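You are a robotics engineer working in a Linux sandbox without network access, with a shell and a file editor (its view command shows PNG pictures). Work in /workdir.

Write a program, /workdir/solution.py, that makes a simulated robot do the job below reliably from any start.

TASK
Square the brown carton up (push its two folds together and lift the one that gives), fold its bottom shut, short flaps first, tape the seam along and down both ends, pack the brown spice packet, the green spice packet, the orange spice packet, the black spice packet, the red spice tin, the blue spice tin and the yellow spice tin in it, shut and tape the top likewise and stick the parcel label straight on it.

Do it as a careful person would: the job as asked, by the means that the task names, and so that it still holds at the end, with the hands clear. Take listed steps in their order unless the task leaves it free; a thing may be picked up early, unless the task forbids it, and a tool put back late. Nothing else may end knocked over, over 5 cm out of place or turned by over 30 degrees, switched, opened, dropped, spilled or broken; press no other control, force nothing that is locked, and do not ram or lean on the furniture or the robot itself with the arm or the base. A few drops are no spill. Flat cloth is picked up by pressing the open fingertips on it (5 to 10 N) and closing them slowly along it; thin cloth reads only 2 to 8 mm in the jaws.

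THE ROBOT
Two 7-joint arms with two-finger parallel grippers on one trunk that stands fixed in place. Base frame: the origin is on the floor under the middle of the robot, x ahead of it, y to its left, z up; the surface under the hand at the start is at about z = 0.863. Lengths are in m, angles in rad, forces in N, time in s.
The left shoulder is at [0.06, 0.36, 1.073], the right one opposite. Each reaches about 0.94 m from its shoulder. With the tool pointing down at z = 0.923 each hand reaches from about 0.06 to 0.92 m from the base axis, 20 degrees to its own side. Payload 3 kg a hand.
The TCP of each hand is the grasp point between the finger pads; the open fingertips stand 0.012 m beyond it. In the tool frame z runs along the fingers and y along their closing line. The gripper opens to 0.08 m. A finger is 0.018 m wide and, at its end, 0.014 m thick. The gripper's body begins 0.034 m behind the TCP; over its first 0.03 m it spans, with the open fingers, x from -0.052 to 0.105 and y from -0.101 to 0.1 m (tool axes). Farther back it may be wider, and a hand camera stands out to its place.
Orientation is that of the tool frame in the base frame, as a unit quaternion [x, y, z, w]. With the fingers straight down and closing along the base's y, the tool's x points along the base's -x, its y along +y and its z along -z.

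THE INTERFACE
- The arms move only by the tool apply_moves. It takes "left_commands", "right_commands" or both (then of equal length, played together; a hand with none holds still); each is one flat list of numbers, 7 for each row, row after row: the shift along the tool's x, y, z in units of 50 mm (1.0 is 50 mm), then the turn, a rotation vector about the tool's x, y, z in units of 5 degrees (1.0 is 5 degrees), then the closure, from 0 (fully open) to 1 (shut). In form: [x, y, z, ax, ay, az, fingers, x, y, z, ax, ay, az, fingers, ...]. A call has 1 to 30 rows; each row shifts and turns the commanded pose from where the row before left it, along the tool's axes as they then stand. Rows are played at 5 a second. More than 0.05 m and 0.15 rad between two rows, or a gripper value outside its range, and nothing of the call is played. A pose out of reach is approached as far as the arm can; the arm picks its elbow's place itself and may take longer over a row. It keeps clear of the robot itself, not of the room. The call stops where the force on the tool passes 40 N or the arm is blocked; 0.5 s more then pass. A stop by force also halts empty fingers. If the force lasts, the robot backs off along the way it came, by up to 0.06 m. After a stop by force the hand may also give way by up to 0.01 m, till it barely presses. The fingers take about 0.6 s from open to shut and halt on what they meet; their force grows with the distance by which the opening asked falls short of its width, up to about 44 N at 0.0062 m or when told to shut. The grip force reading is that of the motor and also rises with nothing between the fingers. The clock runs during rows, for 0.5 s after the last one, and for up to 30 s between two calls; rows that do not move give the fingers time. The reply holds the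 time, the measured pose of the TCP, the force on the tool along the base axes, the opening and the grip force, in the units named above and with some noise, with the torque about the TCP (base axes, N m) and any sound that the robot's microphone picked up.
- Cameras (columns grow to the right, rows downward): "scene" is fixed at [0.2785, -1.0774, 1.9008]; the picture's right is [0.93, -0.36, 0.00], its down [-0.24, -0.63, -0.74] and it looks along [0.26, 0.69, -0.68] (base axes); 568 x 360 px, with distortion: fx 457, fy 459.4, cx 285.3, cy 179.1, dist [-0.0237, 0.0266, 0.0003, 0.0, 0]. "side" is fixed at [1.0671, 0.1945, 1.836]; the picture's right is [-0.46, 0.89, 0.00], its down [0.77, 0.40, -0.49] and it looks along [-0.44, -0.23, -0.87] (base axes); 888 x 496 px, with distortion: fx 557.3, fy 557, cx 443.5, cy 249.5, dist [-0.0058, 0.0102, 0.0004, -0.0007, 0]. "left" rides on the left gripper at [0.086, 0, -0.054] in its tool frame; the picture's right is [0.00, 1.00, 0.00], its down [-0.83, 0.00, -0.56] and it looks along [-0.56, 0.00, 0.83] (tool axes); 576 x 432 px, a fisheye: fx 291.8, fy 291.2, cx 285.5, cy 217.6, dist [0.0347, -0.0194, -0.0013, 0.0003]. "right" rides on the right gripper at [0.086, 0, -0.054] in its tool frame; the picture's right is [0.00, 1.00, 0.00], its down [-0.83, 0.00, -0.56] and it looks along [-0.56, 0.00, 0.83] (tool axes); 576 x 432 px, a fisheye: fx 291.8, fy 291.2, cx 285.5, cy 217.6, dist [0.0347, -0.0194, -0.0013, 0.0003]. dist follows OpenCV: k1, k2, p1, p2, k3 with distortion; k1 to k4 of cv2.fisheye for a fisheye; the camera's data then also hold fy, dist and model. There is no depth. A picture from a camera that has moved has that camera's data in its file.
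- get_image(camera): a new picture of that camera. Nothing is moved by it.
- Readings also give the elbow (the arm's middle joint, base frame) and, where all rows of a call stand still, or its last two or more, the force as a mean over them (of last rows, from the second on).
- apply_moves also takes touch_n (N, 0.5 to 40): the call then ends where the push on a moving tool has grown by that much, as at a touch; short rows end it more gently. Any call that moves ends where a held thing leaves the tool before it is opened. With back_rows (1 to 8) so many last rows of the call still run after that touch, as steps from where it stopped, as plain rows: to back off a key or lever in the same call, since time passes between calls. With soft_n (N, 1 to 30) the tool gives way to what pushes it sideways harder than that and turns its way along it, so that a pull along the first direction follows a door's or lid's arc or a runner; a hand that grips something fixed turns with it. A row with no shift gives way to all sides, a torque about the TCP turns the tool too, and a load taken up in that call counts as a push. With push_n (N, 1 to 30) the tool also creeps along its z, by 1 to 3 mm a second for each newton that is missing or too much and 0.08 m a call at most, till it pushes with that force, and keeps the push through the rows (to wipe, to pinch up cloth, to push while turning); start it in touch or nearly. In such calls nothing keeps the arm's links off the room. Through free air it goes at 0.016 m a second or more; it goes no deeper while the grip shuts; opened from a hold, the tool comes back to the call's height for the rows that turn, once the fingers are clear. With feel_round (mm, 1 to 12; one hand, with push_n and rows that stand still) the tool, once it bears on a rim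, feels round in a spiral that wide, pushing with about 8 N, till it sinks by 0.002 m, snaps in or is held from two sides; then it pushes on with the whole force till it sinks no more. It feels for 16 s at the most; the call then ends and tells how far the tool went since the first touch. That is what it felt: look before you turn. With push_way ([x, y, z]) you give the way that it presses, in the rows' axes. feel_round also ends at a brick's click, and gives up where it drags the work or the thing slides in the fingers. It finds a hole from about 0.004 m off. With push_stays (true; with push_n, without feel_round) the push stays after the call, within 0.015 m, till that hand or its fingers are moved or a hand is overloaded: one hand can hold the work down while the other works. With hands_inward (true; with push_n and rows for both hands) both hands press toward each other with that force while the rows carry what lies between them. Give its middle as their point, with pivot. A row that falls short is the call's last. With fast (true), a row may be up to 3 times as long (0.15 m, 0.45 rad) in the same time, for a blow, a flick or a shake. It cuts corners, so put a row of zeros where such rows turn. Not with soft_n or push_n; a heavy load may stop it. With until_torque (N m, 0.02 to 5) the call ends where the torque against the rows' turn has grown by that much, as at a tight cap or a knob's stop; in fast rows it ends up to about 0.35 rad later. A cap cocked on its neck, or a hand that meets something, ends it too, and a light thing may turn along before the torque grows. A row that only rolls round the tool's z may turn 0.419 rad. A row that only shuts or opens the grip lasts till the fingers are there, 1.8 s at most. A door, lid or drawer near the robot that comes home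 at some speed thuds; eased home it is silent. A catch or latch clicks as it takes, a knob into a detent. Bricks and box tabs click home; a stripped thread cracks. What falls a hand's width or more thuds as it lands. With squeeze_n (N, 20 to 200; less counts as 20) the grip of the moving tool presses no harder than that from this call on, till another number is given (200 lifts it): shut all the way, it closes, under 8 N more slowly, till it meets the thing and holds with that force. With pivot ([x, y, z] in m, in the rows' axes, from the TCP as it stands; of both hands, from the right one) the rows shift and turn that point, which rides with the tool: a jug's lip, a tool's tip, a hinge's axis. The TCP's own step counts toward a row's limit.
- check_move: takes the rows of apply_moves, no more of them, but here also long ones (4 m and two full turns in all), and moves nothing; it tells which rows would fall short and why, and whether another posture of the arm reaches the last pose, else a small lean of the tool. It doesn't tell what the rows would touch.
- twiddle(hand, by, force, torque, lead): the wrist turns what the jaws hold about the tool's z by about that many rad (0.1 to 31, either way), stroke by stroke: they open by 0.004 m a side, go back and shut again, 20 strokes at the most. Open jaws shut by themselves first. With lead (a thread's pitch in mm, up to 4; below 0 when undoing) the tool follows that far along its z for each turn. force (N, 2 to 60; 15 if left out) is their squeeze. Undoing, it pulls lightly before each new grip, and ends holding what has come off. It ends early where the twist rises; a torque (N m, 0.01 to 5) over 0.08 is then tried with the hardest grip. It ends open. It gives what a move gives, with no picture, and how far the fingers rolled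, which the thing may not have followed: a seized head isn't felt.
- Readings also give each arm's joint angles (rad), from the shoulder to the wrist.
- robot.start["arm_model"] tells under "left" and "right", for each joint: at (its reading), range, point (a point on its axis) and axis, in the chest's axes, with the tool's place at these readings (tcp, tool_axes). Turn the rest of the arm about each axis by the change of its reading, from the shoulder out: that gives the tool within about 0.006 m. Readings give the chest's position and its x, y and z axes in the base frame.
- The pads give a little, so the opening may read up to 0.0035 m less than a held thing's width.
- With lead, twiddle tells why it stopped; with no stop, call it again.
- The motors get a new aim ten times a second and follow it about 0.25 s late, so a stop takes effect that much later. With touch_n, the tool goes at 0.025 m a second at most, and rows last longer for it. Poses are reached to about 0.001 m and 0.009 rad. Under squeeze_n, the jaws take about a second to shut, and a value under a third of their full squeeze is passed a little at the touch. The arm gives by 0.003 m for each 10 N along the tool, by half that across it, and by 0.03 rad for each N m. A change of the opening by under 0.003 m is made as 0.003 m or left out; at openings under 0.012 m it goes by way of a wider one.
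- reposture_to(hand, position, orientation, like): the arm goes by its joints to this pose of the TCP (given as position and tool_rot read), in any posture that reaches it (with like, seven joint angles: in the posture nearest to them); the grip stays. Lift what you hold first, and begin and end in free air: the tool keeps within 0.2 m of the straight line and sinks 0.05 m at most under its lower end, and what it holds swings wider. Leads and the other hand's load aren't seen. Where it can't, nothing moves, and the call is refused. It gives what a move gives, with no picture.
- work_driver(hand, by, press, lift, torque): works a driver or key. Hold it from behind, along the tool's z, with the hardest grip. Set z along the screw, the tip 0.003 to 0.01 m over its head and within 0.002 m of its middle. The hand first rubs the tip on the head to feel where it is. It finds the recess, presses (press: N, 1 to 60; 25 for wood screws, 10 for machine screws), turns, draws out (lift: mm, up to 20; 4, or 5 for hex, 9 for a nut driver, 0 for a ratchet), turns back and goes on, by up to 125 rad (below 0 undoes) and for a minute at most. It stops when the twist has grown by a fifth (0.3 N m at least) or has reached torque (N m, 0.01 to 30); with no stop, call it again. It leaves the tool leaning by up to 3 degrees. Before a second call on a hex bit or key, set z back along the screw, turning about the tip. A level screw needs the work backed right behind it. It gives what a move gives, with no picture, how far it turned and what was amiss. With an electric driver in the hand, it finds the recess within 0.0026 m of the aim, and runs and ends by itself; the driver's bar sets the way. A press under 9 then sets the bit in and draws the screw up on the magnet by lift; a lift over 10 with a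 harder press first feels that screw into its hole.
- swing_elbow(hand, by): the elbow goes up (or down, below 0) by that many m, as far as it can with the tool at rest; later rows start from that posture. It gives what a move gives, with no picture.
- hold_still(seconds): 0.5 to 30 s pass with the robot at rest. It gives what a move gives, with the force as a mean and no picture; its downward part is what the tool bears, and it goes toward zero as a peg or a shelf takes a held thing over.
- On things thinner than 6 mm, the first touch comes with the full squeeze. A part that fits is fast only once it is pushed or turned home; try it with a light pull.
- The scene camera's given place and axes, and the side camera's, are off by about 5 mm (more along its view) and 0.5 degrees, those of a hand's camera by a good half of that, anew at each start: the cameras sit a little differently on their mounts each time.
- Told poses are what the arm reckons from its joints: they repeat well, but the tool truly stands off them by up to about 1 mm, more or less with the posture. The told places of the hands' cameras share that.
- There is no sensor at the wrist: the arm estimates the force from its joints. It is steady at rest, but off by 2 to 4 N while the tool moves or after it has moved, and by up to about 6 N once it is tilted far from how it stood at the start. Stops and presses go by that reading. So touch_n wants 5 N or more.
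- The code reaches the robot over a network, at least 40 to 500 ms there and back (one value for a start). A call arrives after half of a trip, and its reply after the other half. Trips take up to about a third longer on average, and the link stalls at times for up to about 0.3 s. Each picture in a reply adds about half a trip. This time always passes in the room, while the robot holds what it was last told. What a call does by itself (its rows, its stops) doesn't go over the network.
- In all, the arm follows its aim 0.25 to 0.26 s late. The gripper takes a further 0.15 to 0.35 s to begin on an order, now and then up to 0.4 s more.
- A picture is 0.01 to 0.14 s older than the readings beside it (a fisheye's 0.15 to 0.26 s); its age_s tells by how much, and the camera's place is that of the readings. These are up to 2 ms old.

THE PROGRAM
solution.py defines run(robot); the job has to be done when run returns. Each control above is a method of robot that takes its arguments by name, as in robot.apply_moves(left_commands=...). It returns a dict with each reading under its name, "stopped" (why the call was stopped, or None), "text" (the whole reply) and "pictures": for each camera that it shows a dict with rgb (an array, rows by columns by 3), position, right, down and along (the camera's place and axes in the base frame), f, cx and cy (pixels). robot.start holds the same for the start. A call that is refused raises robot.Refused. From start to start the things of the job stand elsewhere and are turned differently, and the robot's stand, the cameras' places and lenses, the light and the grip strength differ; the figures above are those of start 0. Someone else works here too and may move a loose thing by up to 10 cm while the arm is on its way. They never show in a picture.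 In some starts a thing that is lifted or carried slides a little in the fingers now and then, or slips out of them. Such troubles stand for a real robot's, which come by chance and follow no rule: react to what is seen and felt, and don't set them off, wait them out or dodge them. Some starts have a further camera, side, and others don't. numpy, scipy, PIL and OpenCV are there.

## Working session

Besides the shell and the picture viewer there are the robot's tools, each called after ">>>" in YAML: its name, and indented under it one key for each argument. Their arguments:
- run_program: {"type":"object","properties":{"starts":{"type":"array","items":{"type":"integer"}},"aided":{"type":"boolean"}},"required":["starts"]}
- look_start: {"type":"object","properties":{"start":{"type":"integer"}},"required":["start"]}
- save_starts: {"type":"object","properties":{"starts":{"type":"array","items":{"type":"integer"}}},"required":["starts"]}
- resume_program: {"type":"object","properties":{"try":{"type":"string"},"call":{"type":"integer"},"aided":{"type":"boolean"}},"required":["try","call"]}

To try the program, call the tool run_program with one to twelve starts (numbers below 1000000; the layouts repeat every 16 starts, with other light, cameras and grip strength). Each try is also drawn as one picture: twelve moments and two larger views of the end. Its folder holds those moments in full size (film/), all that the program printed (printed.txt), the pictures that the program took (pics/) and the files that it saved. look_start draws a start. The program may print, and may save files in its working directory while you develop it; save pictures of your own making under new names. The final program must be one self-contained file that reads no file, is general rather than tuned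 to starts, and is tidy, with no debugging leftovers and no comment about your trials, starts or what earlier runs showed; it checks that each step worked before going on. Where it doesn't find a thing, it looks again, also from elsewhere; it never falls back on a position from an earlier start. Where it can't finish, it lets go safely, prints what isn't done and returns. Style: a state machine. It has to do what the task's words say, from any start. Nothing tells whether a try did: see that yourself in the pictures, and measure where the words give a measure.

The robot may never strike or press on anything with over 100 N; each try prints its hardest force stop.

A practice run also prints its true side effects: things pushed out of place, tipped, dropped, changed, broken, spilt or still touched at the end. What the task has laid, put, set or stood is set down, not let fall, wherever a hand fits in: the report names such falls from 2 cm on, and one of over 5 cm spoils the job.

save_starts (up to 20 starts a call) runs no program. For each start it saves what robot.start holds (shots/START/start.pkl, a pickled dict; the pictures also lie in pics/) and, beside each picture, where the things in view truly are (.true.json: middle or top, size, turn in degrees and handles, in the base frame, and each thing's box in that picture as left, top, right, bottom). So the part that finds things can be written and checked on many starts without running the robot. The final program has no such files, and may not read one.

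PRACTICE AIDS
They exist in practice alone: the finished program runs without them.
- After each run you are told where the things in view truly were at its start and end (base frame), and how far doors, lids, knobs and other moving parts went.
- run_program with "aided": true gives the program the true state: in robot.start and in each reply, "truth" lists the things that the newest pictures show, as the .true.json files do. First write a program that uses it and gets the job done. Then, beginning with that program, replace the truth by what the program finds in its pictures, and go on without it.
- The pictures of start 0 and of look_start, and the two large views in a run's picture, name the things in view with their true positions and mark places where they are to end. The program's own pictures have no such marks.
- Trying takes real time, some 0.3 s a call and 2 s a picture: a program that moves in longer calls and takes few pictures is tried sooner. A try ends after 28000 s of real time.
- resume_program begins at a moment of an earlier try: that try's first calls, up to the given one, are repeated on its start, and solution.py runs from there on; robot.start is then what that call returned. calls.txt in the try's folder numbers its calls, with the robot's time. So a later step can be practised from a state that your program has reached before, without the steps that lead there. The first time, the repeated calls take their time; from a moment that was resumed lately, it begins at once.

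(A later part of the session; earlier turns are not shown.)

View /workdir/v/m.png

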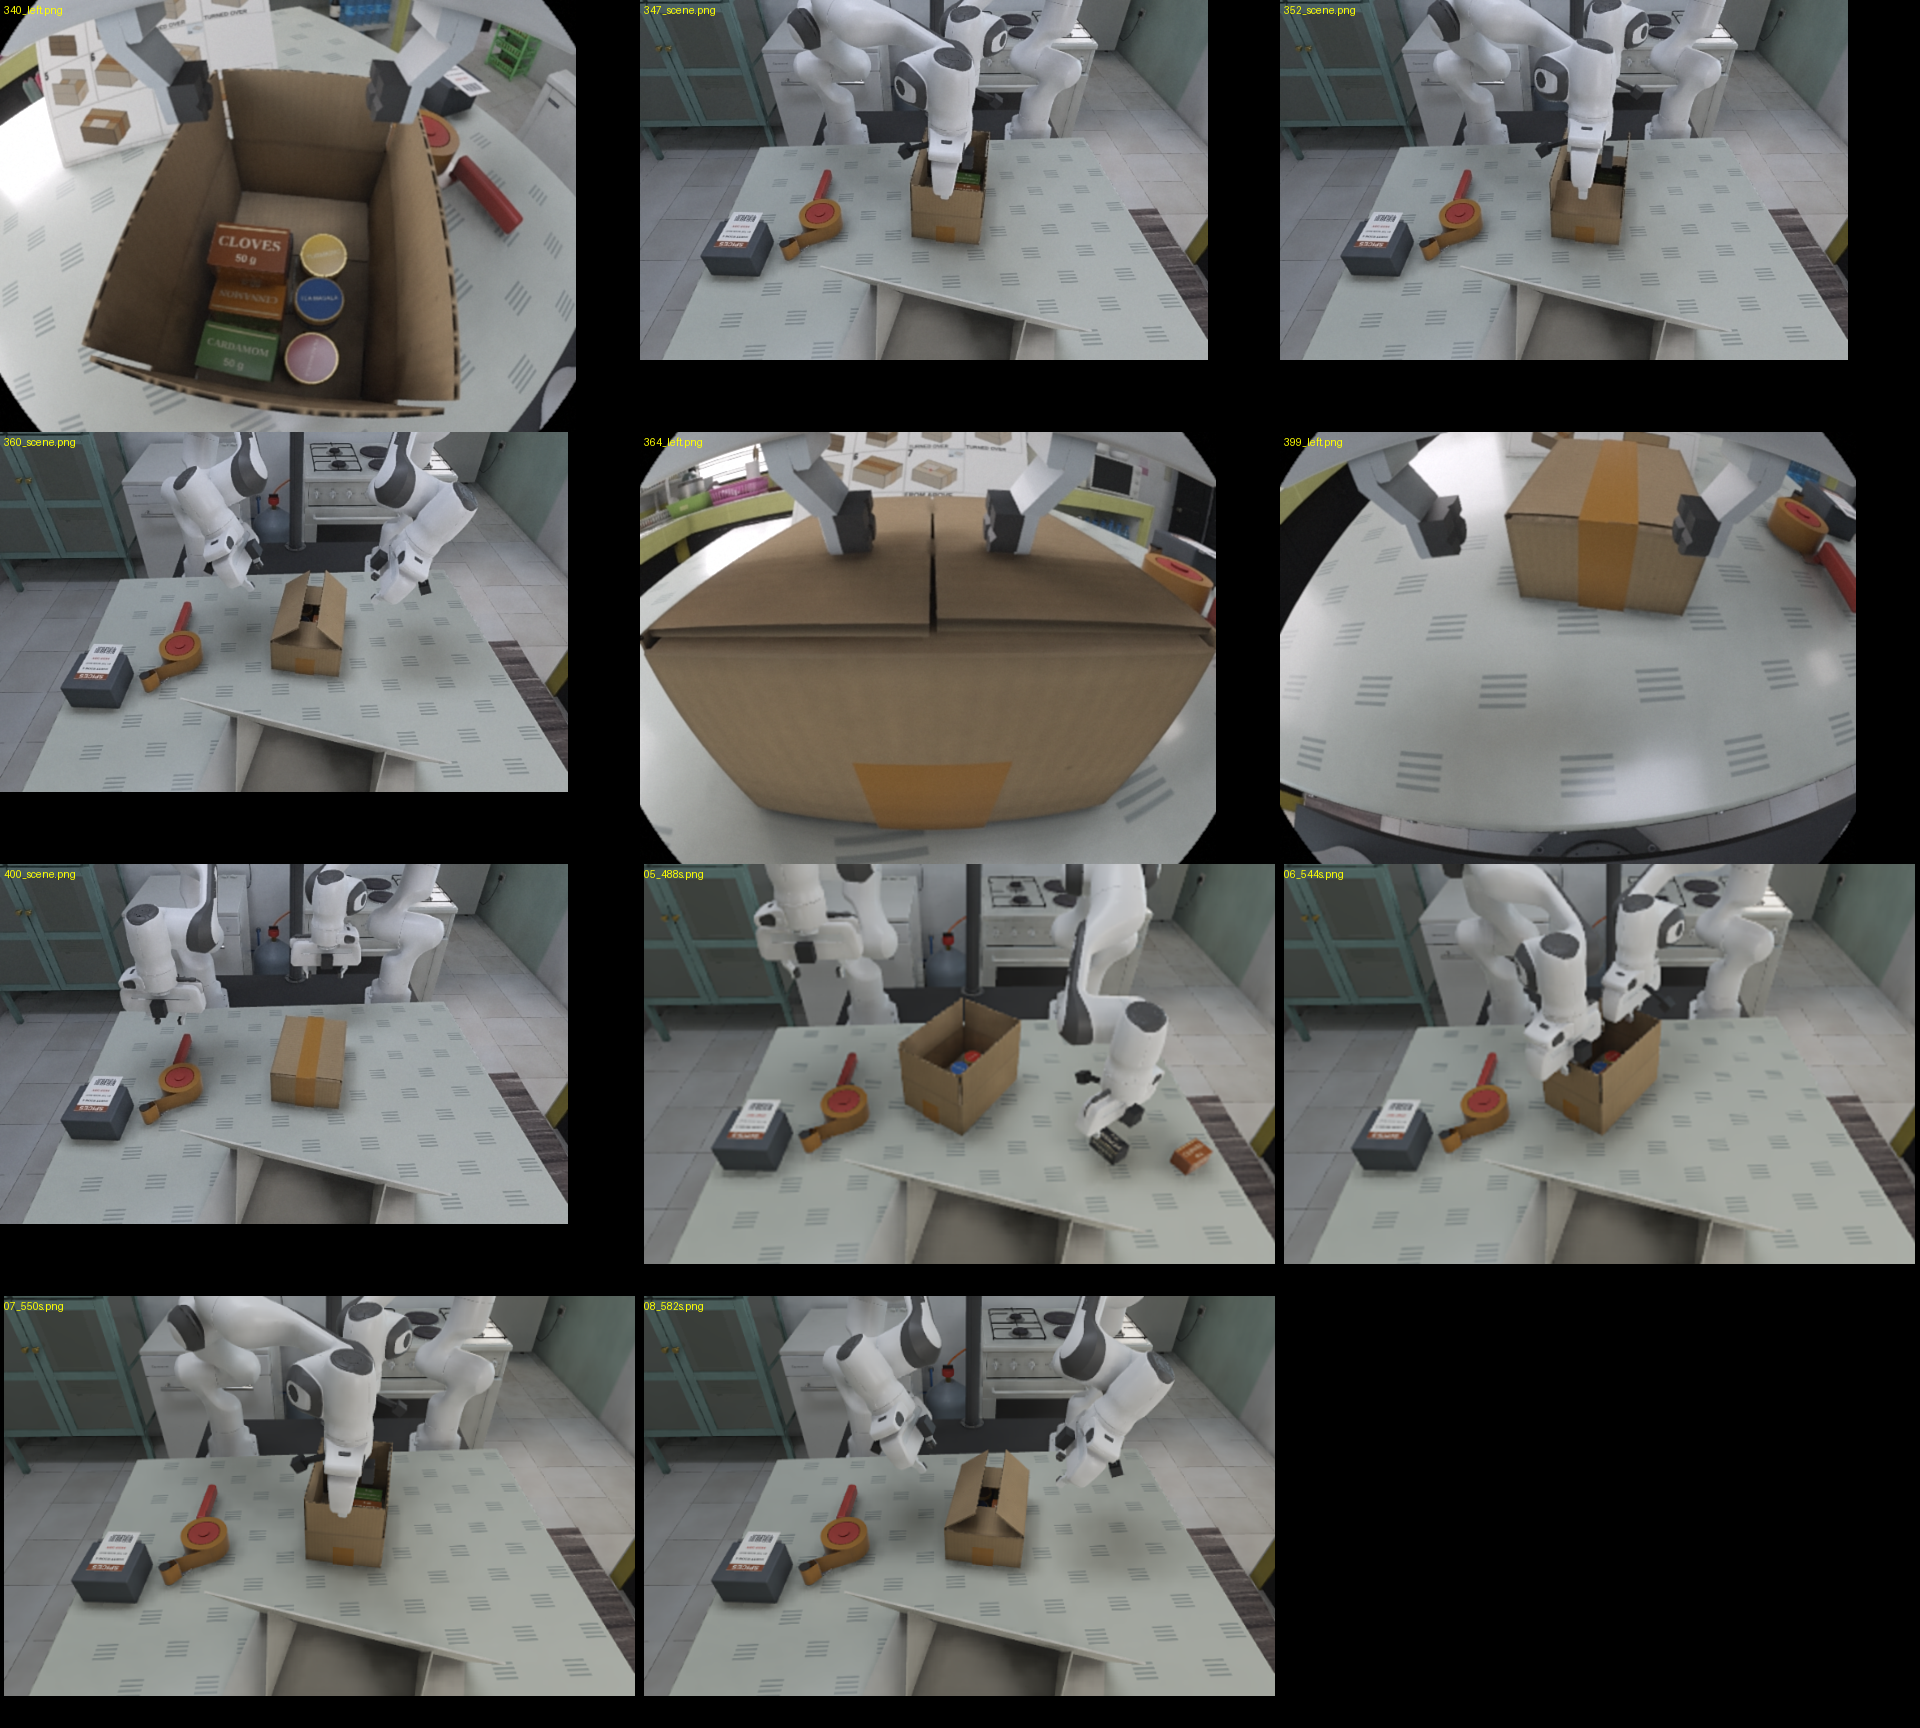

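```bash
cd /workdir; ls; ls dev runs | head -80
```

```text
__pycache__
dev
pics
runs
shots
solution.py
start0
v
dev:
a_motion.py
b_job.py
base0.py
cam.py
kin.py
last.sh
lay.py
lg.sh
mk.sh
mont.py
sum.py
z_dev.py

runs:
002_start13
003_start13
004_start12
005_start12
006_start12
007_start12
008_start12
009_start12
010_start12
011_start12
012_start12
013_start12
014_start12
015_start12
016_start12
017_start12
018_start12
019_start12
020_start12
021_start12
022_start12
023_start12
024_start12
025_start12
026_start12
027_start12
028_start12
029_start12
030_start12
031_start12
032_start12
033_start12
034_start12
035_start12
036_start12
037_start12
038_start12
```

```bash
cd /workdir; cat dev/a_motion.py; cat dev/b_job.py; cat dev/z_dev.py; cat dev/mk.sh dev/last.sh dev/lg.sh
```

```text
import math
import numpy as np
import cv2
from scipy.spatial.transform import Rotation

X, Y, Z = np.eye(3)
HANDS = ("left", "right")


def unit(v):
    v = np.asarray(v, float)
    return v / np.linalg.norm(v)


def turn(axis, deg):
    return Rotation.from_rotvec(unit(axis) * math.radians(deg)).as_matrix()


def tool(along, camera):
    """Tool axes with the fingers pointing along `along` and the camera on the side `camera`."""
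    z = unit(along)
    x = unit(np.asarray(camera, float) - z * np.dot(camera, z))
    return np.column_stack([x, np.cross(z, x), z])


def down(yaw=0.0, pitch=0.0):
    return turn(Z, yaw) @ turn(Y, -pitch) @ tool(-Z, -X)


SHOULDER = {"left": np.array([0.06, 0.36, 1.073]), "right": np.array([0.06, -0.36, 1.073])}


def wrap(deg, middle=0.0, period=360.0):
    return (deg - middle + period / 2) % period - period / 2 + middle


def heading(v):
    return math.degrees(math.atan2(v[1], v[0]))


def easy_yaw(hand, p):
    """The yaw at which the last joint stands in the middle of its range."""
    return heading(p - SHOULDER[hand]) + (-45 if hand == "left" else 45)


def split(hand, p, R):
    """A pose as seven numbers that can be blended without passing the wrist's limit: place, tilt and yaw."""
    axis = np.cross(-Z, R[:, 2])
    tilt = axis / max(np.linalg.norm(axis), 1e-9) * math.acos(np.clip(-R[2, 2], -1, 1))
    camera = Rotation.from_rotvec(-tilt).apply(R[:, 0])
    return np.array([*p, *tilt, wrap(heading(-camera), easy_yaw(hand, p))])


def join(v):
    return v[:3], Rotation.from_rotvec(v[3:6]).as_matrix() @ down(v[6])


class Arms:
    """Plays paths of poses on one or both hands and keeps track of what they were last told."""

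    def __init__(self, robot):
        self.robot = robot
        self.last = robot.start
        self.grip = {h: float(np.clip(1 - self.last[h + "_opening"] / 0.08, 0, 1)) for h in HANDS}
        self.aim = {h: self.pose(h) for h in HANDS}

    def pose(self, hand):
        return np.array(self.last[hand + "_position"], float), Rotation.from_quat(self.last[hand + "_tool_rot"]).as_matrix()

    def force(self, hand):
        return np.array(self.last[hand + "_ft_force"], float)

    def opening(self, hand):
        return self.last[hand + "_opening"]

    def rows(self, paths, speed, spin):
        rows = {h: [] for h in paths}
        for k in range(len(next(iter(paths.values())))):
            legs = {}
            for h, path in paths.items():
                p, R = self.aim[h]
                q, Q = path[k][:2]
                q, Q = (p if q is None else np.asarray(q, float)), (R if Q is None else Q)
                if len(path[k]) > 2 and path[k][2] is not None:
                    self.grip[h] = float(np.clip(1 - path[k][2] / 0.08, 0, 1))
                legs[h] = (R, q - p, Rotation.from_matrix(R.T @ Q).as_rotvec())
                self.aim[h] = (q, Q)
            n = max(1, *(math.ceil(max(np.linalg.norm(d) / speed, np.linalg.norm(w) / spin) * 5 - 1e-6) for _, d, w in legs.values()))
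            for h, (R, d, w) in legs.items():
                step = Rotation.from_rotvec(w / n).as_matrix()
                for _ in range(n):
                    rows[h].append([*(R.T @ d / n / 0.05), *(np.degrees(w / n) / 5), self.grip[h]])
                    R = R @ step
        return rows

    def move(self, speed=0.15, spin=0.65, **kw):
        paths = {h: kw.pop(h) for h in HANDS if h in kw}
        rows = self.rows(paths, speed, spin)
        n = len(next(iter(rows.values())))
        for i in range(0, n, 30):
            self.last = self.robot.apply_moves(**{h + "_commands": [float(x) for r in rows[h][i:i + 30] for x in r] for h in rows}, **kw)
            if self.last["stopped"]:
                break
        for h in rows:
            if self.last["stopped"] or "push_n" in kw or np.linalg.norm(self.pose(h)[0] - self.aim[h][0]) > 0.015:
                self.aim[h] = self.pose(h)
        return self.last

    def go(self, hand, p=None, R=None, opening=None, **kw):
        return self.move(**{hand: [(p, R, opening)]}, **kw)

    def sweep(self, poses, keys, speed=0.15, spin=0.65, **kw):
        """Moves through `keys`; `poses` turns the numbers of a key, or any blend of two, into a pose for each hand."""
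        keys = np.array(keys, float).reshape(len(keys), -1)
        steps = [poses(*keys[0])]
        for a, b in zip(keys, keys[1:]):
            fine = [poses(*(a + (b - a) * t)) for t in np.linspace(0, 1, 9)]
            seconds = max(max(np.linalg.norm(u[h][0] - v[h][0]) / speed, Rotation.from_matrix(u[h][1].T @ v[h][1]).magnitude() / spin) for u, v in zip(fine, fine[1:]) for h in u) * 8
            n = max(1, math.ceil(seconds * 5.05))
            steps += [poses(*(a + (b - a) * i / n)) for i in range(1, n + 1)]
        return self.move(speed, spin, **{h: [s[h] for s in steps] for h in steps[0]}, **kw)

    def travel(self, speed=0.22, spin=0.72, **kw):
        """Like move, but turns each hand the way round that its wrist allows."""
        paths = {h: kw.pop(h) for h in HANDS if h in kw}
        keys = []
        for h, path in paths.items():
            keys.append([[*split(h, *self.aim[h]), 0.08 * (1 - self.grip[h])]])
            p, R = self.aim[h]
            for step in path:
                p, R = (p if step[0] is None else np.asarray(step[0], float)), (R if step[1] is None else step[1])
                keys[-1].append([*split(h, p, R), step[2] if len(step) > 2 else keys[-1][-1][7]])

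        def poses(*v):
            return {h: (*join(np.array(v[8 * i:8 * i + 7])), v[8 * i + 7]) for i, h in enumerate(paths)}
        return self.sweep(poses, np.hstack(keys), speed, spin, **kw)

    def press(self, hand, way, newtons, rows=8):
        """Pushes along `way` (base axes) and keeps that push until the hand is next moved."""
        way = self.aim[hand][1].T @ unit(way)
        return self.move(**{hand: [(None, None)] * rows}, push_n=newtons, push_way=[float(x) for x in way], push_stays=True)

    def trim(self, *hands):
        """In free air: takes out whatever lies between where the hands were told to be and where they are."""
        goals = {h: [self.aim[h]] * 2 for h in hands}
        self.aim.update({h: self.pose(h) for h in hands})
        return self.move(**goals)

TABLE = 0.863
SIDE = {"left": 1, "right": -1}
HALF_L, HALF_W, FLAP = 0.122, 0.0875, 0.085


def sind(a):
    return math.sin(math.radians(a))


def cosd(a):
    return math.cos(math.radians(a))


class Box:
    """The standing carton: its middle, the direction d of its seam, and the height of its upper long creases."""

    def __init__(self, centre, azimuth, height):
        self.centre, self.azimuth, self.height = np.array([*centre[:2], TABLE]), azimuth, height
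        self.d = turn(Z, azimuth) @ X
        self.s = np.cross(self.d, Z)

    def distance(self, points):
        """How far the nearest of some points lies outside the walls, seen from above."""
        v = np.asarray(points)[..., :2] - self.centre[:2]
        return np.hypot(np.maximum(abs(v @ self.d[:2]) - HALF_L, 0), np.maximum(abs(v @ self.s[:2]) - HALF_W, 0)).min()

    def at(self, along, across, up):
        return self.centre + along * self.d + across * self.s + (self.height + up) * Z


HAND_OUTLINE = np.array([(x, y, 0) for x, w in ((0.105, 0.015), (0.06, 0.015), (0.042, 0.09), (0.042, 0.045), (0, 0.101), (-0.042, 0.09), (-0.042, 0.045), (-0.052, 0.016)) for y in (-w, w)])
GRIP = np.array([0.05, 0.0, -0.002])
ROLLER = np.array([0.2355, -0.032, 0.0])
GUN_TOOL = tool(-Z, -X)


class Job:
    def __init__(self, robot):
        self.robot = robot
        self.arms = Arms(robot)

    def both(self, path, **kw):
        return self.arms.move(**{h: path(h, SIDE[h]) for h in HANDS}, **kw)

    def pinch_pose(self, box, k, up):
        return box.at(k * HALF_L, 0, FLAP - 0.004 + up), tool(-Z, k * box.s)

    def turn_box(self, box, goal):
        self.both(lambda h, k: [(*self.pinch_pose(box, k, 0.035), 0.06), self.pinch_pose(box, k, -0.015)])
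        self.both(lambda h, k: [(None, None, 0.0)] * 3)
        ways = [Box(box.centre + (goal.centre - box.centre) * t, box.azimuth + (goal.azimuth - box.azimuth) * t, box.height) for t in np.linspace(0, 1, 8)]
        self.both(lambda h, k: [self.pinch_pose(b, k, -0.007) for b in ways] + [self.pinch_pose(goal, k, -0.0155)], speed=0.08, spin=0.5)
        self.both(lambda h, k: [(None, None, 0.06)] * 2 + [(*self.pinch_pose(goal, k, 0.03), 0.08)])

    def short_pose(self, box, k, inside, up):
        """Open hand at one end, with its inner fingertip that far inside the wall and over the crease."""
        tilt = 0 if k > 0 else np.interp(up, [0.05, 0.1], [0, 14])
        R = tool(-Z * cosd(tilt) + k * box.d * sind(tilt), k * box.s)
        inward = R[:, 1] * np.sign(R[:, 1] @ (-k * box.d))
        return box.at(k * (HALF_L - inside), 0, up - 0.0035) - 0.047 * inward - 0.012 * R[:, 2], R

    def fold_short(self, box):
        def poses(inside, up):
            return {h: (*self.short_pose(box, k, inside, up), 0.08) for h, k in SIDE.items()}
        self.arms.sweep(poses, [(-0.03, 0.1), (-0.03, 0.05)])
        self.arms.sweep(poses, [(-0.03, 0.05), (0.024, 0.05), (0.024, -0.014)], speed=0.06)
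        self.robot.hold_still(seconds=4)
        self.arms.sweep(poses, [(0.024, -0.014), (0.024, 0.04), (0.01, 0.11)], speed=0.08)

    def long_pose(self, box, k, inside, up, along=0.0):
        R = tool(-Z * cosd(30) - k * box.s * sind(30), k * box.s)
        return box.at(along, k * (HALF_W - inside), up) - R @ [-0.009, 0, 0.012], R

    def swing_long(self, box, hand):
        def poses(g):
            r = np.interp(g, [0, 35, 90], [0.078, 0.057, 0.052])
            off = 0.002 + 0.018 * max(0, sind(g - 60))
            return {hand: self.long_pose(box, SIDE[hand], r * sind(g) - off * cosd(g), r * cosd(g) + off * sind(g))}
        self.arms.sweep(poses, [-12, 35, 60, 93], speed=0.05)

    def fold_long(self, box):
        def middle(up):
            return box.at(0, 0.045, up + 0.012), tool(-Z, box.s)
        self.arms.move(left=[middle(0.11), middle(0.05)], right=[self.long_pose(box, -1, -0.05, 0.11), self.long_pose(box, -1, -0.02, 0.076)])
        self.arms.move(left=[middle(-0.012)], speed=0.05)
        self.swing_long(box, "right")
        self.arms.move(left=[middle(0.1), self.long_pose(box, 1, -0.035, 0.11), self.long_pose(box, 1, -0.02, 0.076)])
        self.swing_long(box, "left")
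        self.robot.hold_still(seconds=2)
        self.both(lambda h, k: [self.long_pose(box, k, i, u) for i, u in ((0.04, 0.035), (-0.02, 0.07), (-0.05, 0.1))], speed=0.08)

    def hold_pose(self, box, up):
        R = tool(-Z * cosd(20) - box.d * sind(20), box.d)
        return box.at(0.075, 0, up) - R @ [0.009, 0, 0.012], R

    def hold_flaps(self, box):
        self.arms.move(left=[(*self.hold_pose(box, 0.1), 0.075)])
        self.arms.move(left=[self.hold_pose(box, 0.05), (*self.hold_pose(box, 0.035), 0.055), (*self.hold_pose(box, 0.02), 0.04), self.hold_pose(box, -0.002)], speed=0.05)
        self.arms.press('left', -Z, 14)

    def gun_pose(self, box, along, up, lean, across=0.0):
        ex, ey = -Z * cosd(lean) - box.d * sind(lean), -box.d * cosd(lean) + Z * sind(lean)
        G = np.column_stack([ex, ey, np.cross(ex, ey)])
        return box.at(along, across, up) + G @ (GRIP - ROLLER), G @ GUN_TOOL

    def tape(self, box):
        A = self.arms

        def roll(keys, **kw):
            return A.sweep(lambda along, up, lean: {"right": self.gun_pose(box, along, up, lean)}, keys, **kw)

        def bear(along, up, lean, give):
            roll([(along, up, lean)] * 3)
            free = A.force("right")[2]
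            for _ in range(12):
                push = A.force("right")[2] - free
                if push > 6.5:
                    break
                up -= min(8 - push, 6) * give
                roll([(along, up, lean)] * 3)
            return up
        A.travel(right=[([0.52, -0.3, 1.2], None), ([0.55, -0.2, 1.25], self.gun_pose(box, 0, 0, 90)[1]), self.gun_pose(box, -0.2, 0.15, 45)])
        roll([(-0.2, 0.15, 45), (-0.16, 0.06, -5), (-0.15, -0.065, -5)])
        A.trim("right")
        roll([(-0.15, -0.065, -5), (-0.128, -0.065, -5), (-0.128, -0.065, -5), (-0.128, -0.005, -5), (-0.134, 0.008, -5)], speed=0.04)
        roll([(-0.134, 0.008, -5), (-0.129, 0.018, 0), (-0.113, 0.018, 22)])
        up = bear(-0.113, 0.018, 22, 0.00022)
        roll([(-0.113, up, 22), (-0.045, up, 22)], speed=0.05)
        A.move(left=[self.hold_pose(box, 0.03), (*self.long_pose(box, 1, 0.04, 0.045, 0.07), 0.08), self.long_pose(box, 1, 0.04, 0.03, 0.03), self.long_pose(box, 1, 0.04, 0.014, 0.03)], speed=0.1)
        A.press("left", -Z, 18)
        roll([(-0.045, up, 22), (-0.045, up + 0.002, 26), (-0.045, up + 0.002, 56)])
        up = bear(-0.045, up + 0.002, 56, 0.0005)
        roll([(-0.045, up, 56), (0.115, up, 56)], speed=0.05)
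        roll([(0.115, up, 56), (0.122, up + 0.003, 56), (0.13, 0.014, 56), (0.142, 0.01, 56), (0.143, -0.008, 56)], speed=0.04)
        roll([(0.143, -0.008, 56), (0.129, -0.008, 56), (0.129, -0.065, 56)], speed=0.04)
        roll([(0.129, -0.065, 56), (0.15, -0.065, 56), (0.16, 0.06, 56)], speed=0.1)

    def take_gun(self, origin, yaw):
        A, G = self.arms, turn(Z, yaw)
        g, R = origin + G @ GRIP, G @ GUN_TOOL
        A.travel(right=[(g + 0.2 * Z, R, 0.05), (g + 0.05 * Z, R)])
        A.trim("right")
        A.go("right", g)
        A.move(right=[(None, None, 0.0)] * 4, squeeze_n=200)
        A.move(right=[(g + 0.03 * Z, R), (g + 0.25 * Z, R)], speed=0.1)

    def return_gun(self, box, origin, yaw):
        A, G = self.arms, turn(Z, yaw)
        g, R = origin + G @ GRIP, G @ GUN_TOOL
        A.travel(right=[self.gun_pose(box, 0.15, 0.1, 70), ([0.45, -0.2, 1.25], self.gun_pose(box, 0, 0, 90)[1]), ([0.5, -0.33, 1.2], R), (g + 0.03 * Z, R)])
        A.trim("right")
        A.go("right", g + 0.001 * Z, speed=0.04)
        A.move(right=[(None, None, 0.05)] * 3 + [(g + 0.15 * Z, R)])

    def side_pose(self, box, k, gap, height, roll, tilt):
        R = tool(-k * box.s, turn(box.s, roll) @ -Z) @ turn(Y, tilt)
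        return box.centre + k * (0.089 + gap + 0.009 * abs(sind(tilt))) * box.s + height * Z - 0.012 * R[:, 2], R

    def turn_over(self, box):
        def poses(gap, height, roll, tilt):
            return {h: (*self.side_pose(box, k, gap, height, roll, tilt), 0.08) for h, k in SIDE.items()}
        A = self.arms
        A.sweep(poses, [(0.07, 0.27, 0, 90), (0.05, 0.16, 0, 25), (0.015, 0.12, 0, 25)])
        A.trim(*HANDS)
        A.sweep(poses, [(0.015, 0.12, 0, 25), (-0.004, 0.12, 0, 25)], speed=0.03)
        A.sweep(poses, [(-0.004, 0.12, 0, 25), (-0.004, 0.19, 0, 0)], speed=0.06, spin=0.4)
        self.robot.get_image(camera="scene")
        A.sweep(poses, [(-0.004, 0.19, 0, 0), (-0.004, 0.19, 90, 0)], spin=0.5)
        self.robot.get_image(camera="scene")
        A.sweep(poses, [(-0.004, 0.19, 90, 0), (-0.004, 0.19, 180, 0)], spin=0.5)
        A.sweep(poses, [(-0.004, 0.19, 180, 0), (-0.004, 0.1, 180, -20), (-0.004, 0.075, 180, -20)], speed=0.06, spin=0.4)
        self.robot.get_image(camera="scene")
        A.sweep(poses, [(-0.004, 0.075, 180, -20), (-0.004, 0.068, 180, -20)], speed=0.02)
        A.sweep(poses, [(-0.004, 0.068, 180, -20), (0.04, 0.072, 180, -20), (0.07, 0.2, 180, -30), (0.09, 0.28, 180, -90)], speed=0.1)

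    def slot_pose(self, box, lane, tilt, width, level=0.0):
        """Hand in the carton, as far toward one end as its body allows, with the item it holds just above the floor."""
        R = tool(-Z * cosd(tilt) + box.d * sind(tilt), -lane * box.s)
        t = abs(tilt)
        along = math.copysign(0.116 - 0.1 * cosd(t) + 0.034 * sind(t), tilt)
        z = 0.0075 + level + 0.039 * cosd(t) + width / 2 * sind(t)
        return box.at(along, lane * 0.027, z - box.height), R

    def pack(self, box, item, lane, tilt, level=0.0):
        A = self.arms
        p, yaw, width = item
        goal, Q = self.slot_pose(box, lane, tilt, width, level)
        if level:
            goal = goal - box.d * ((goal - box.centre) @ box.d)
        want = split("left", goal, Q)[6]
        mid = easy_yaw("left", p)
        options = [y for y in (range(-360, 360, 10) if yaw is None else (yaw - 360, yaw - 180, yaw, yaw + 180)) if abs(y - mid) < 150]
        R = down(min(options, key=lambda y: abs(y - want) - 30000 * min(box.distance(p + HAND_OUTLINE @ down(y).T), 0.03)))
        p = np.array([*p[:2], TABLE + 0.038]) + (0 if yaw is None else 0.014) * R[:, 0]
        A.travel(left=[([*p[:2], 1.13], R, width + 0.022), (p + 0.04 * Z, R)])
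        A.trim("left")
        A.move(left=[(p, R)], speed=0.06)
        A.move(left=[(None, None, 0.0)] * 4, squeeze_n=20)
        A.travel(left=[([*p[:2], 1.12], R), ([*goal[:2], 1.13], Q)])
        A.trim("left")
        self.robot.get_image(camera="left")
        A.move(left=[(goal + 0.03 * Z, Q)], speed=0.1)
        A.move(left=[(goal, Q)], speed=0.025, touch_n=6)
        joints(A)
        here = A.aim["left"][0]
        A.move(left=[(None, None, width + 0.014)] * 3 + [(here - 0.03 * Q[:, 2] * cosd(tilt), Q)], speed=0.05)
        A.move(left=[([*goal[:2], 1.12], Q)])

# ---------------- dev harness ----------------
import pickle, json, time, os
STD=('t:','stops so far','left_','right_','chest','left joints allow','right joints allow')
def f3(v,n=3): return '('+','.join('%.*f'%(n,x) for x in v)+')'
LOGF=open('log.txt','w')
def log(*a,**k): print(*a,file=LOGF,flush=True)
class Log:
    def __init__(s,robot):
        s._r=robot; s.start=robot.start; s.Refused=robot.Refused; s.n=0; s.truth={}; s.take(robot.start); s.quiet=False; s.abort=True
    def take(s,r):
        s.now=r.get('truth',[]) or []
        for t in s.now: s.truth[t['name']]=t
    def brief(s):
        o=[]
        for t in s.now:
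            n=t['name'].replace('brown carton','').strip()
            if 'now' in t: o.append('%s=%.1f'%(''.join(w[0] for w in n.split()),t['now']))
            elif n=='': o.append('C%s y%.0f t%.0f'%(f3(t['centre']),t['yaw'],t['tilt']))
        return ' '.join(sorted(o))
    def __getattr__(s,name):
        fn=getattr(s._r,name)
        def call(**kw):
            s.n+=1
            try: r=fn(**kw)
            except s._r.Refused as e:
                log('#%d %s REFUSED %s'%(s.n,name,e)); raise
            if 'truth' in r: s.take(r)
            extra=[l for l in r['text'].split('\n') if not l.startswith(STD) and l!='taken' and l!=r.get('stopped')]
            if name=='get_image':
                if not s.quiet: log('#%d img %s %s'%(s.n,kw['camera'],s.brief()))
                return r
            hs=[h for h in HANDS if h+'_commands' in kw or kw.get('hand')==h] or list(HANDS)
            o='#%d %s t%.0f'%(s.n,'' if name=='apply_moves' else name,r.get('t',0))
            if 'left_position' in r:
                for h in hs: o+=' %s%s F%s o%.4f'%(h[0].upper(),f3(r[h+'_position'],4),f3(r[h+'_ft_force'],1),r[h+'_opening'])
            if not s.quiet or r.get('stopped'): log(o,s.brief(),'STOP:'+str(r['stopped'])[:110] if r.get('stopped') else '',' | '.join(extra)[:400],flush=True)
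            if s.abort and r.get('stopped') and 'touch_n' not in kw:
                s._r.get_image(camera='scene'); raise RuntimeError('stop')
            return r
        return call

def joints(A): log('   J',A.last['left_joint angles'],A.last['right_joint angles'])
def dump(r):
    for t in r.now:
        if 'spice' not in t['name']: log('  ',{k:v for k,v in t.items() if k not in('box','moves','shut_open','size','handles','axis')})
#!/bin/bash
# build dev solution: parts + harness + experiment from stdin
cd /workdir; cat dev/[a-y]_*.py dev/z_dev.py - > solution.py; python3 -m py_compile solution.py
#!/bin/bash
ls -d /workdir/runs/* | sort | tail -1
#!/bin/bash
# compact log of a run: lg.sh [run] 
d=${1:-$(/workdir/dev/last.sh)}
cat $d/log.txt | sed 's/[a-z]*f=-\?0.0 *//g; s/ [blr]w=[0-9.]*\( .*[lr]w=\)/\1/; s/ lw=[0-9.]*\( .*rw=\)/\1/' | cut -c1-${W:-230}
```

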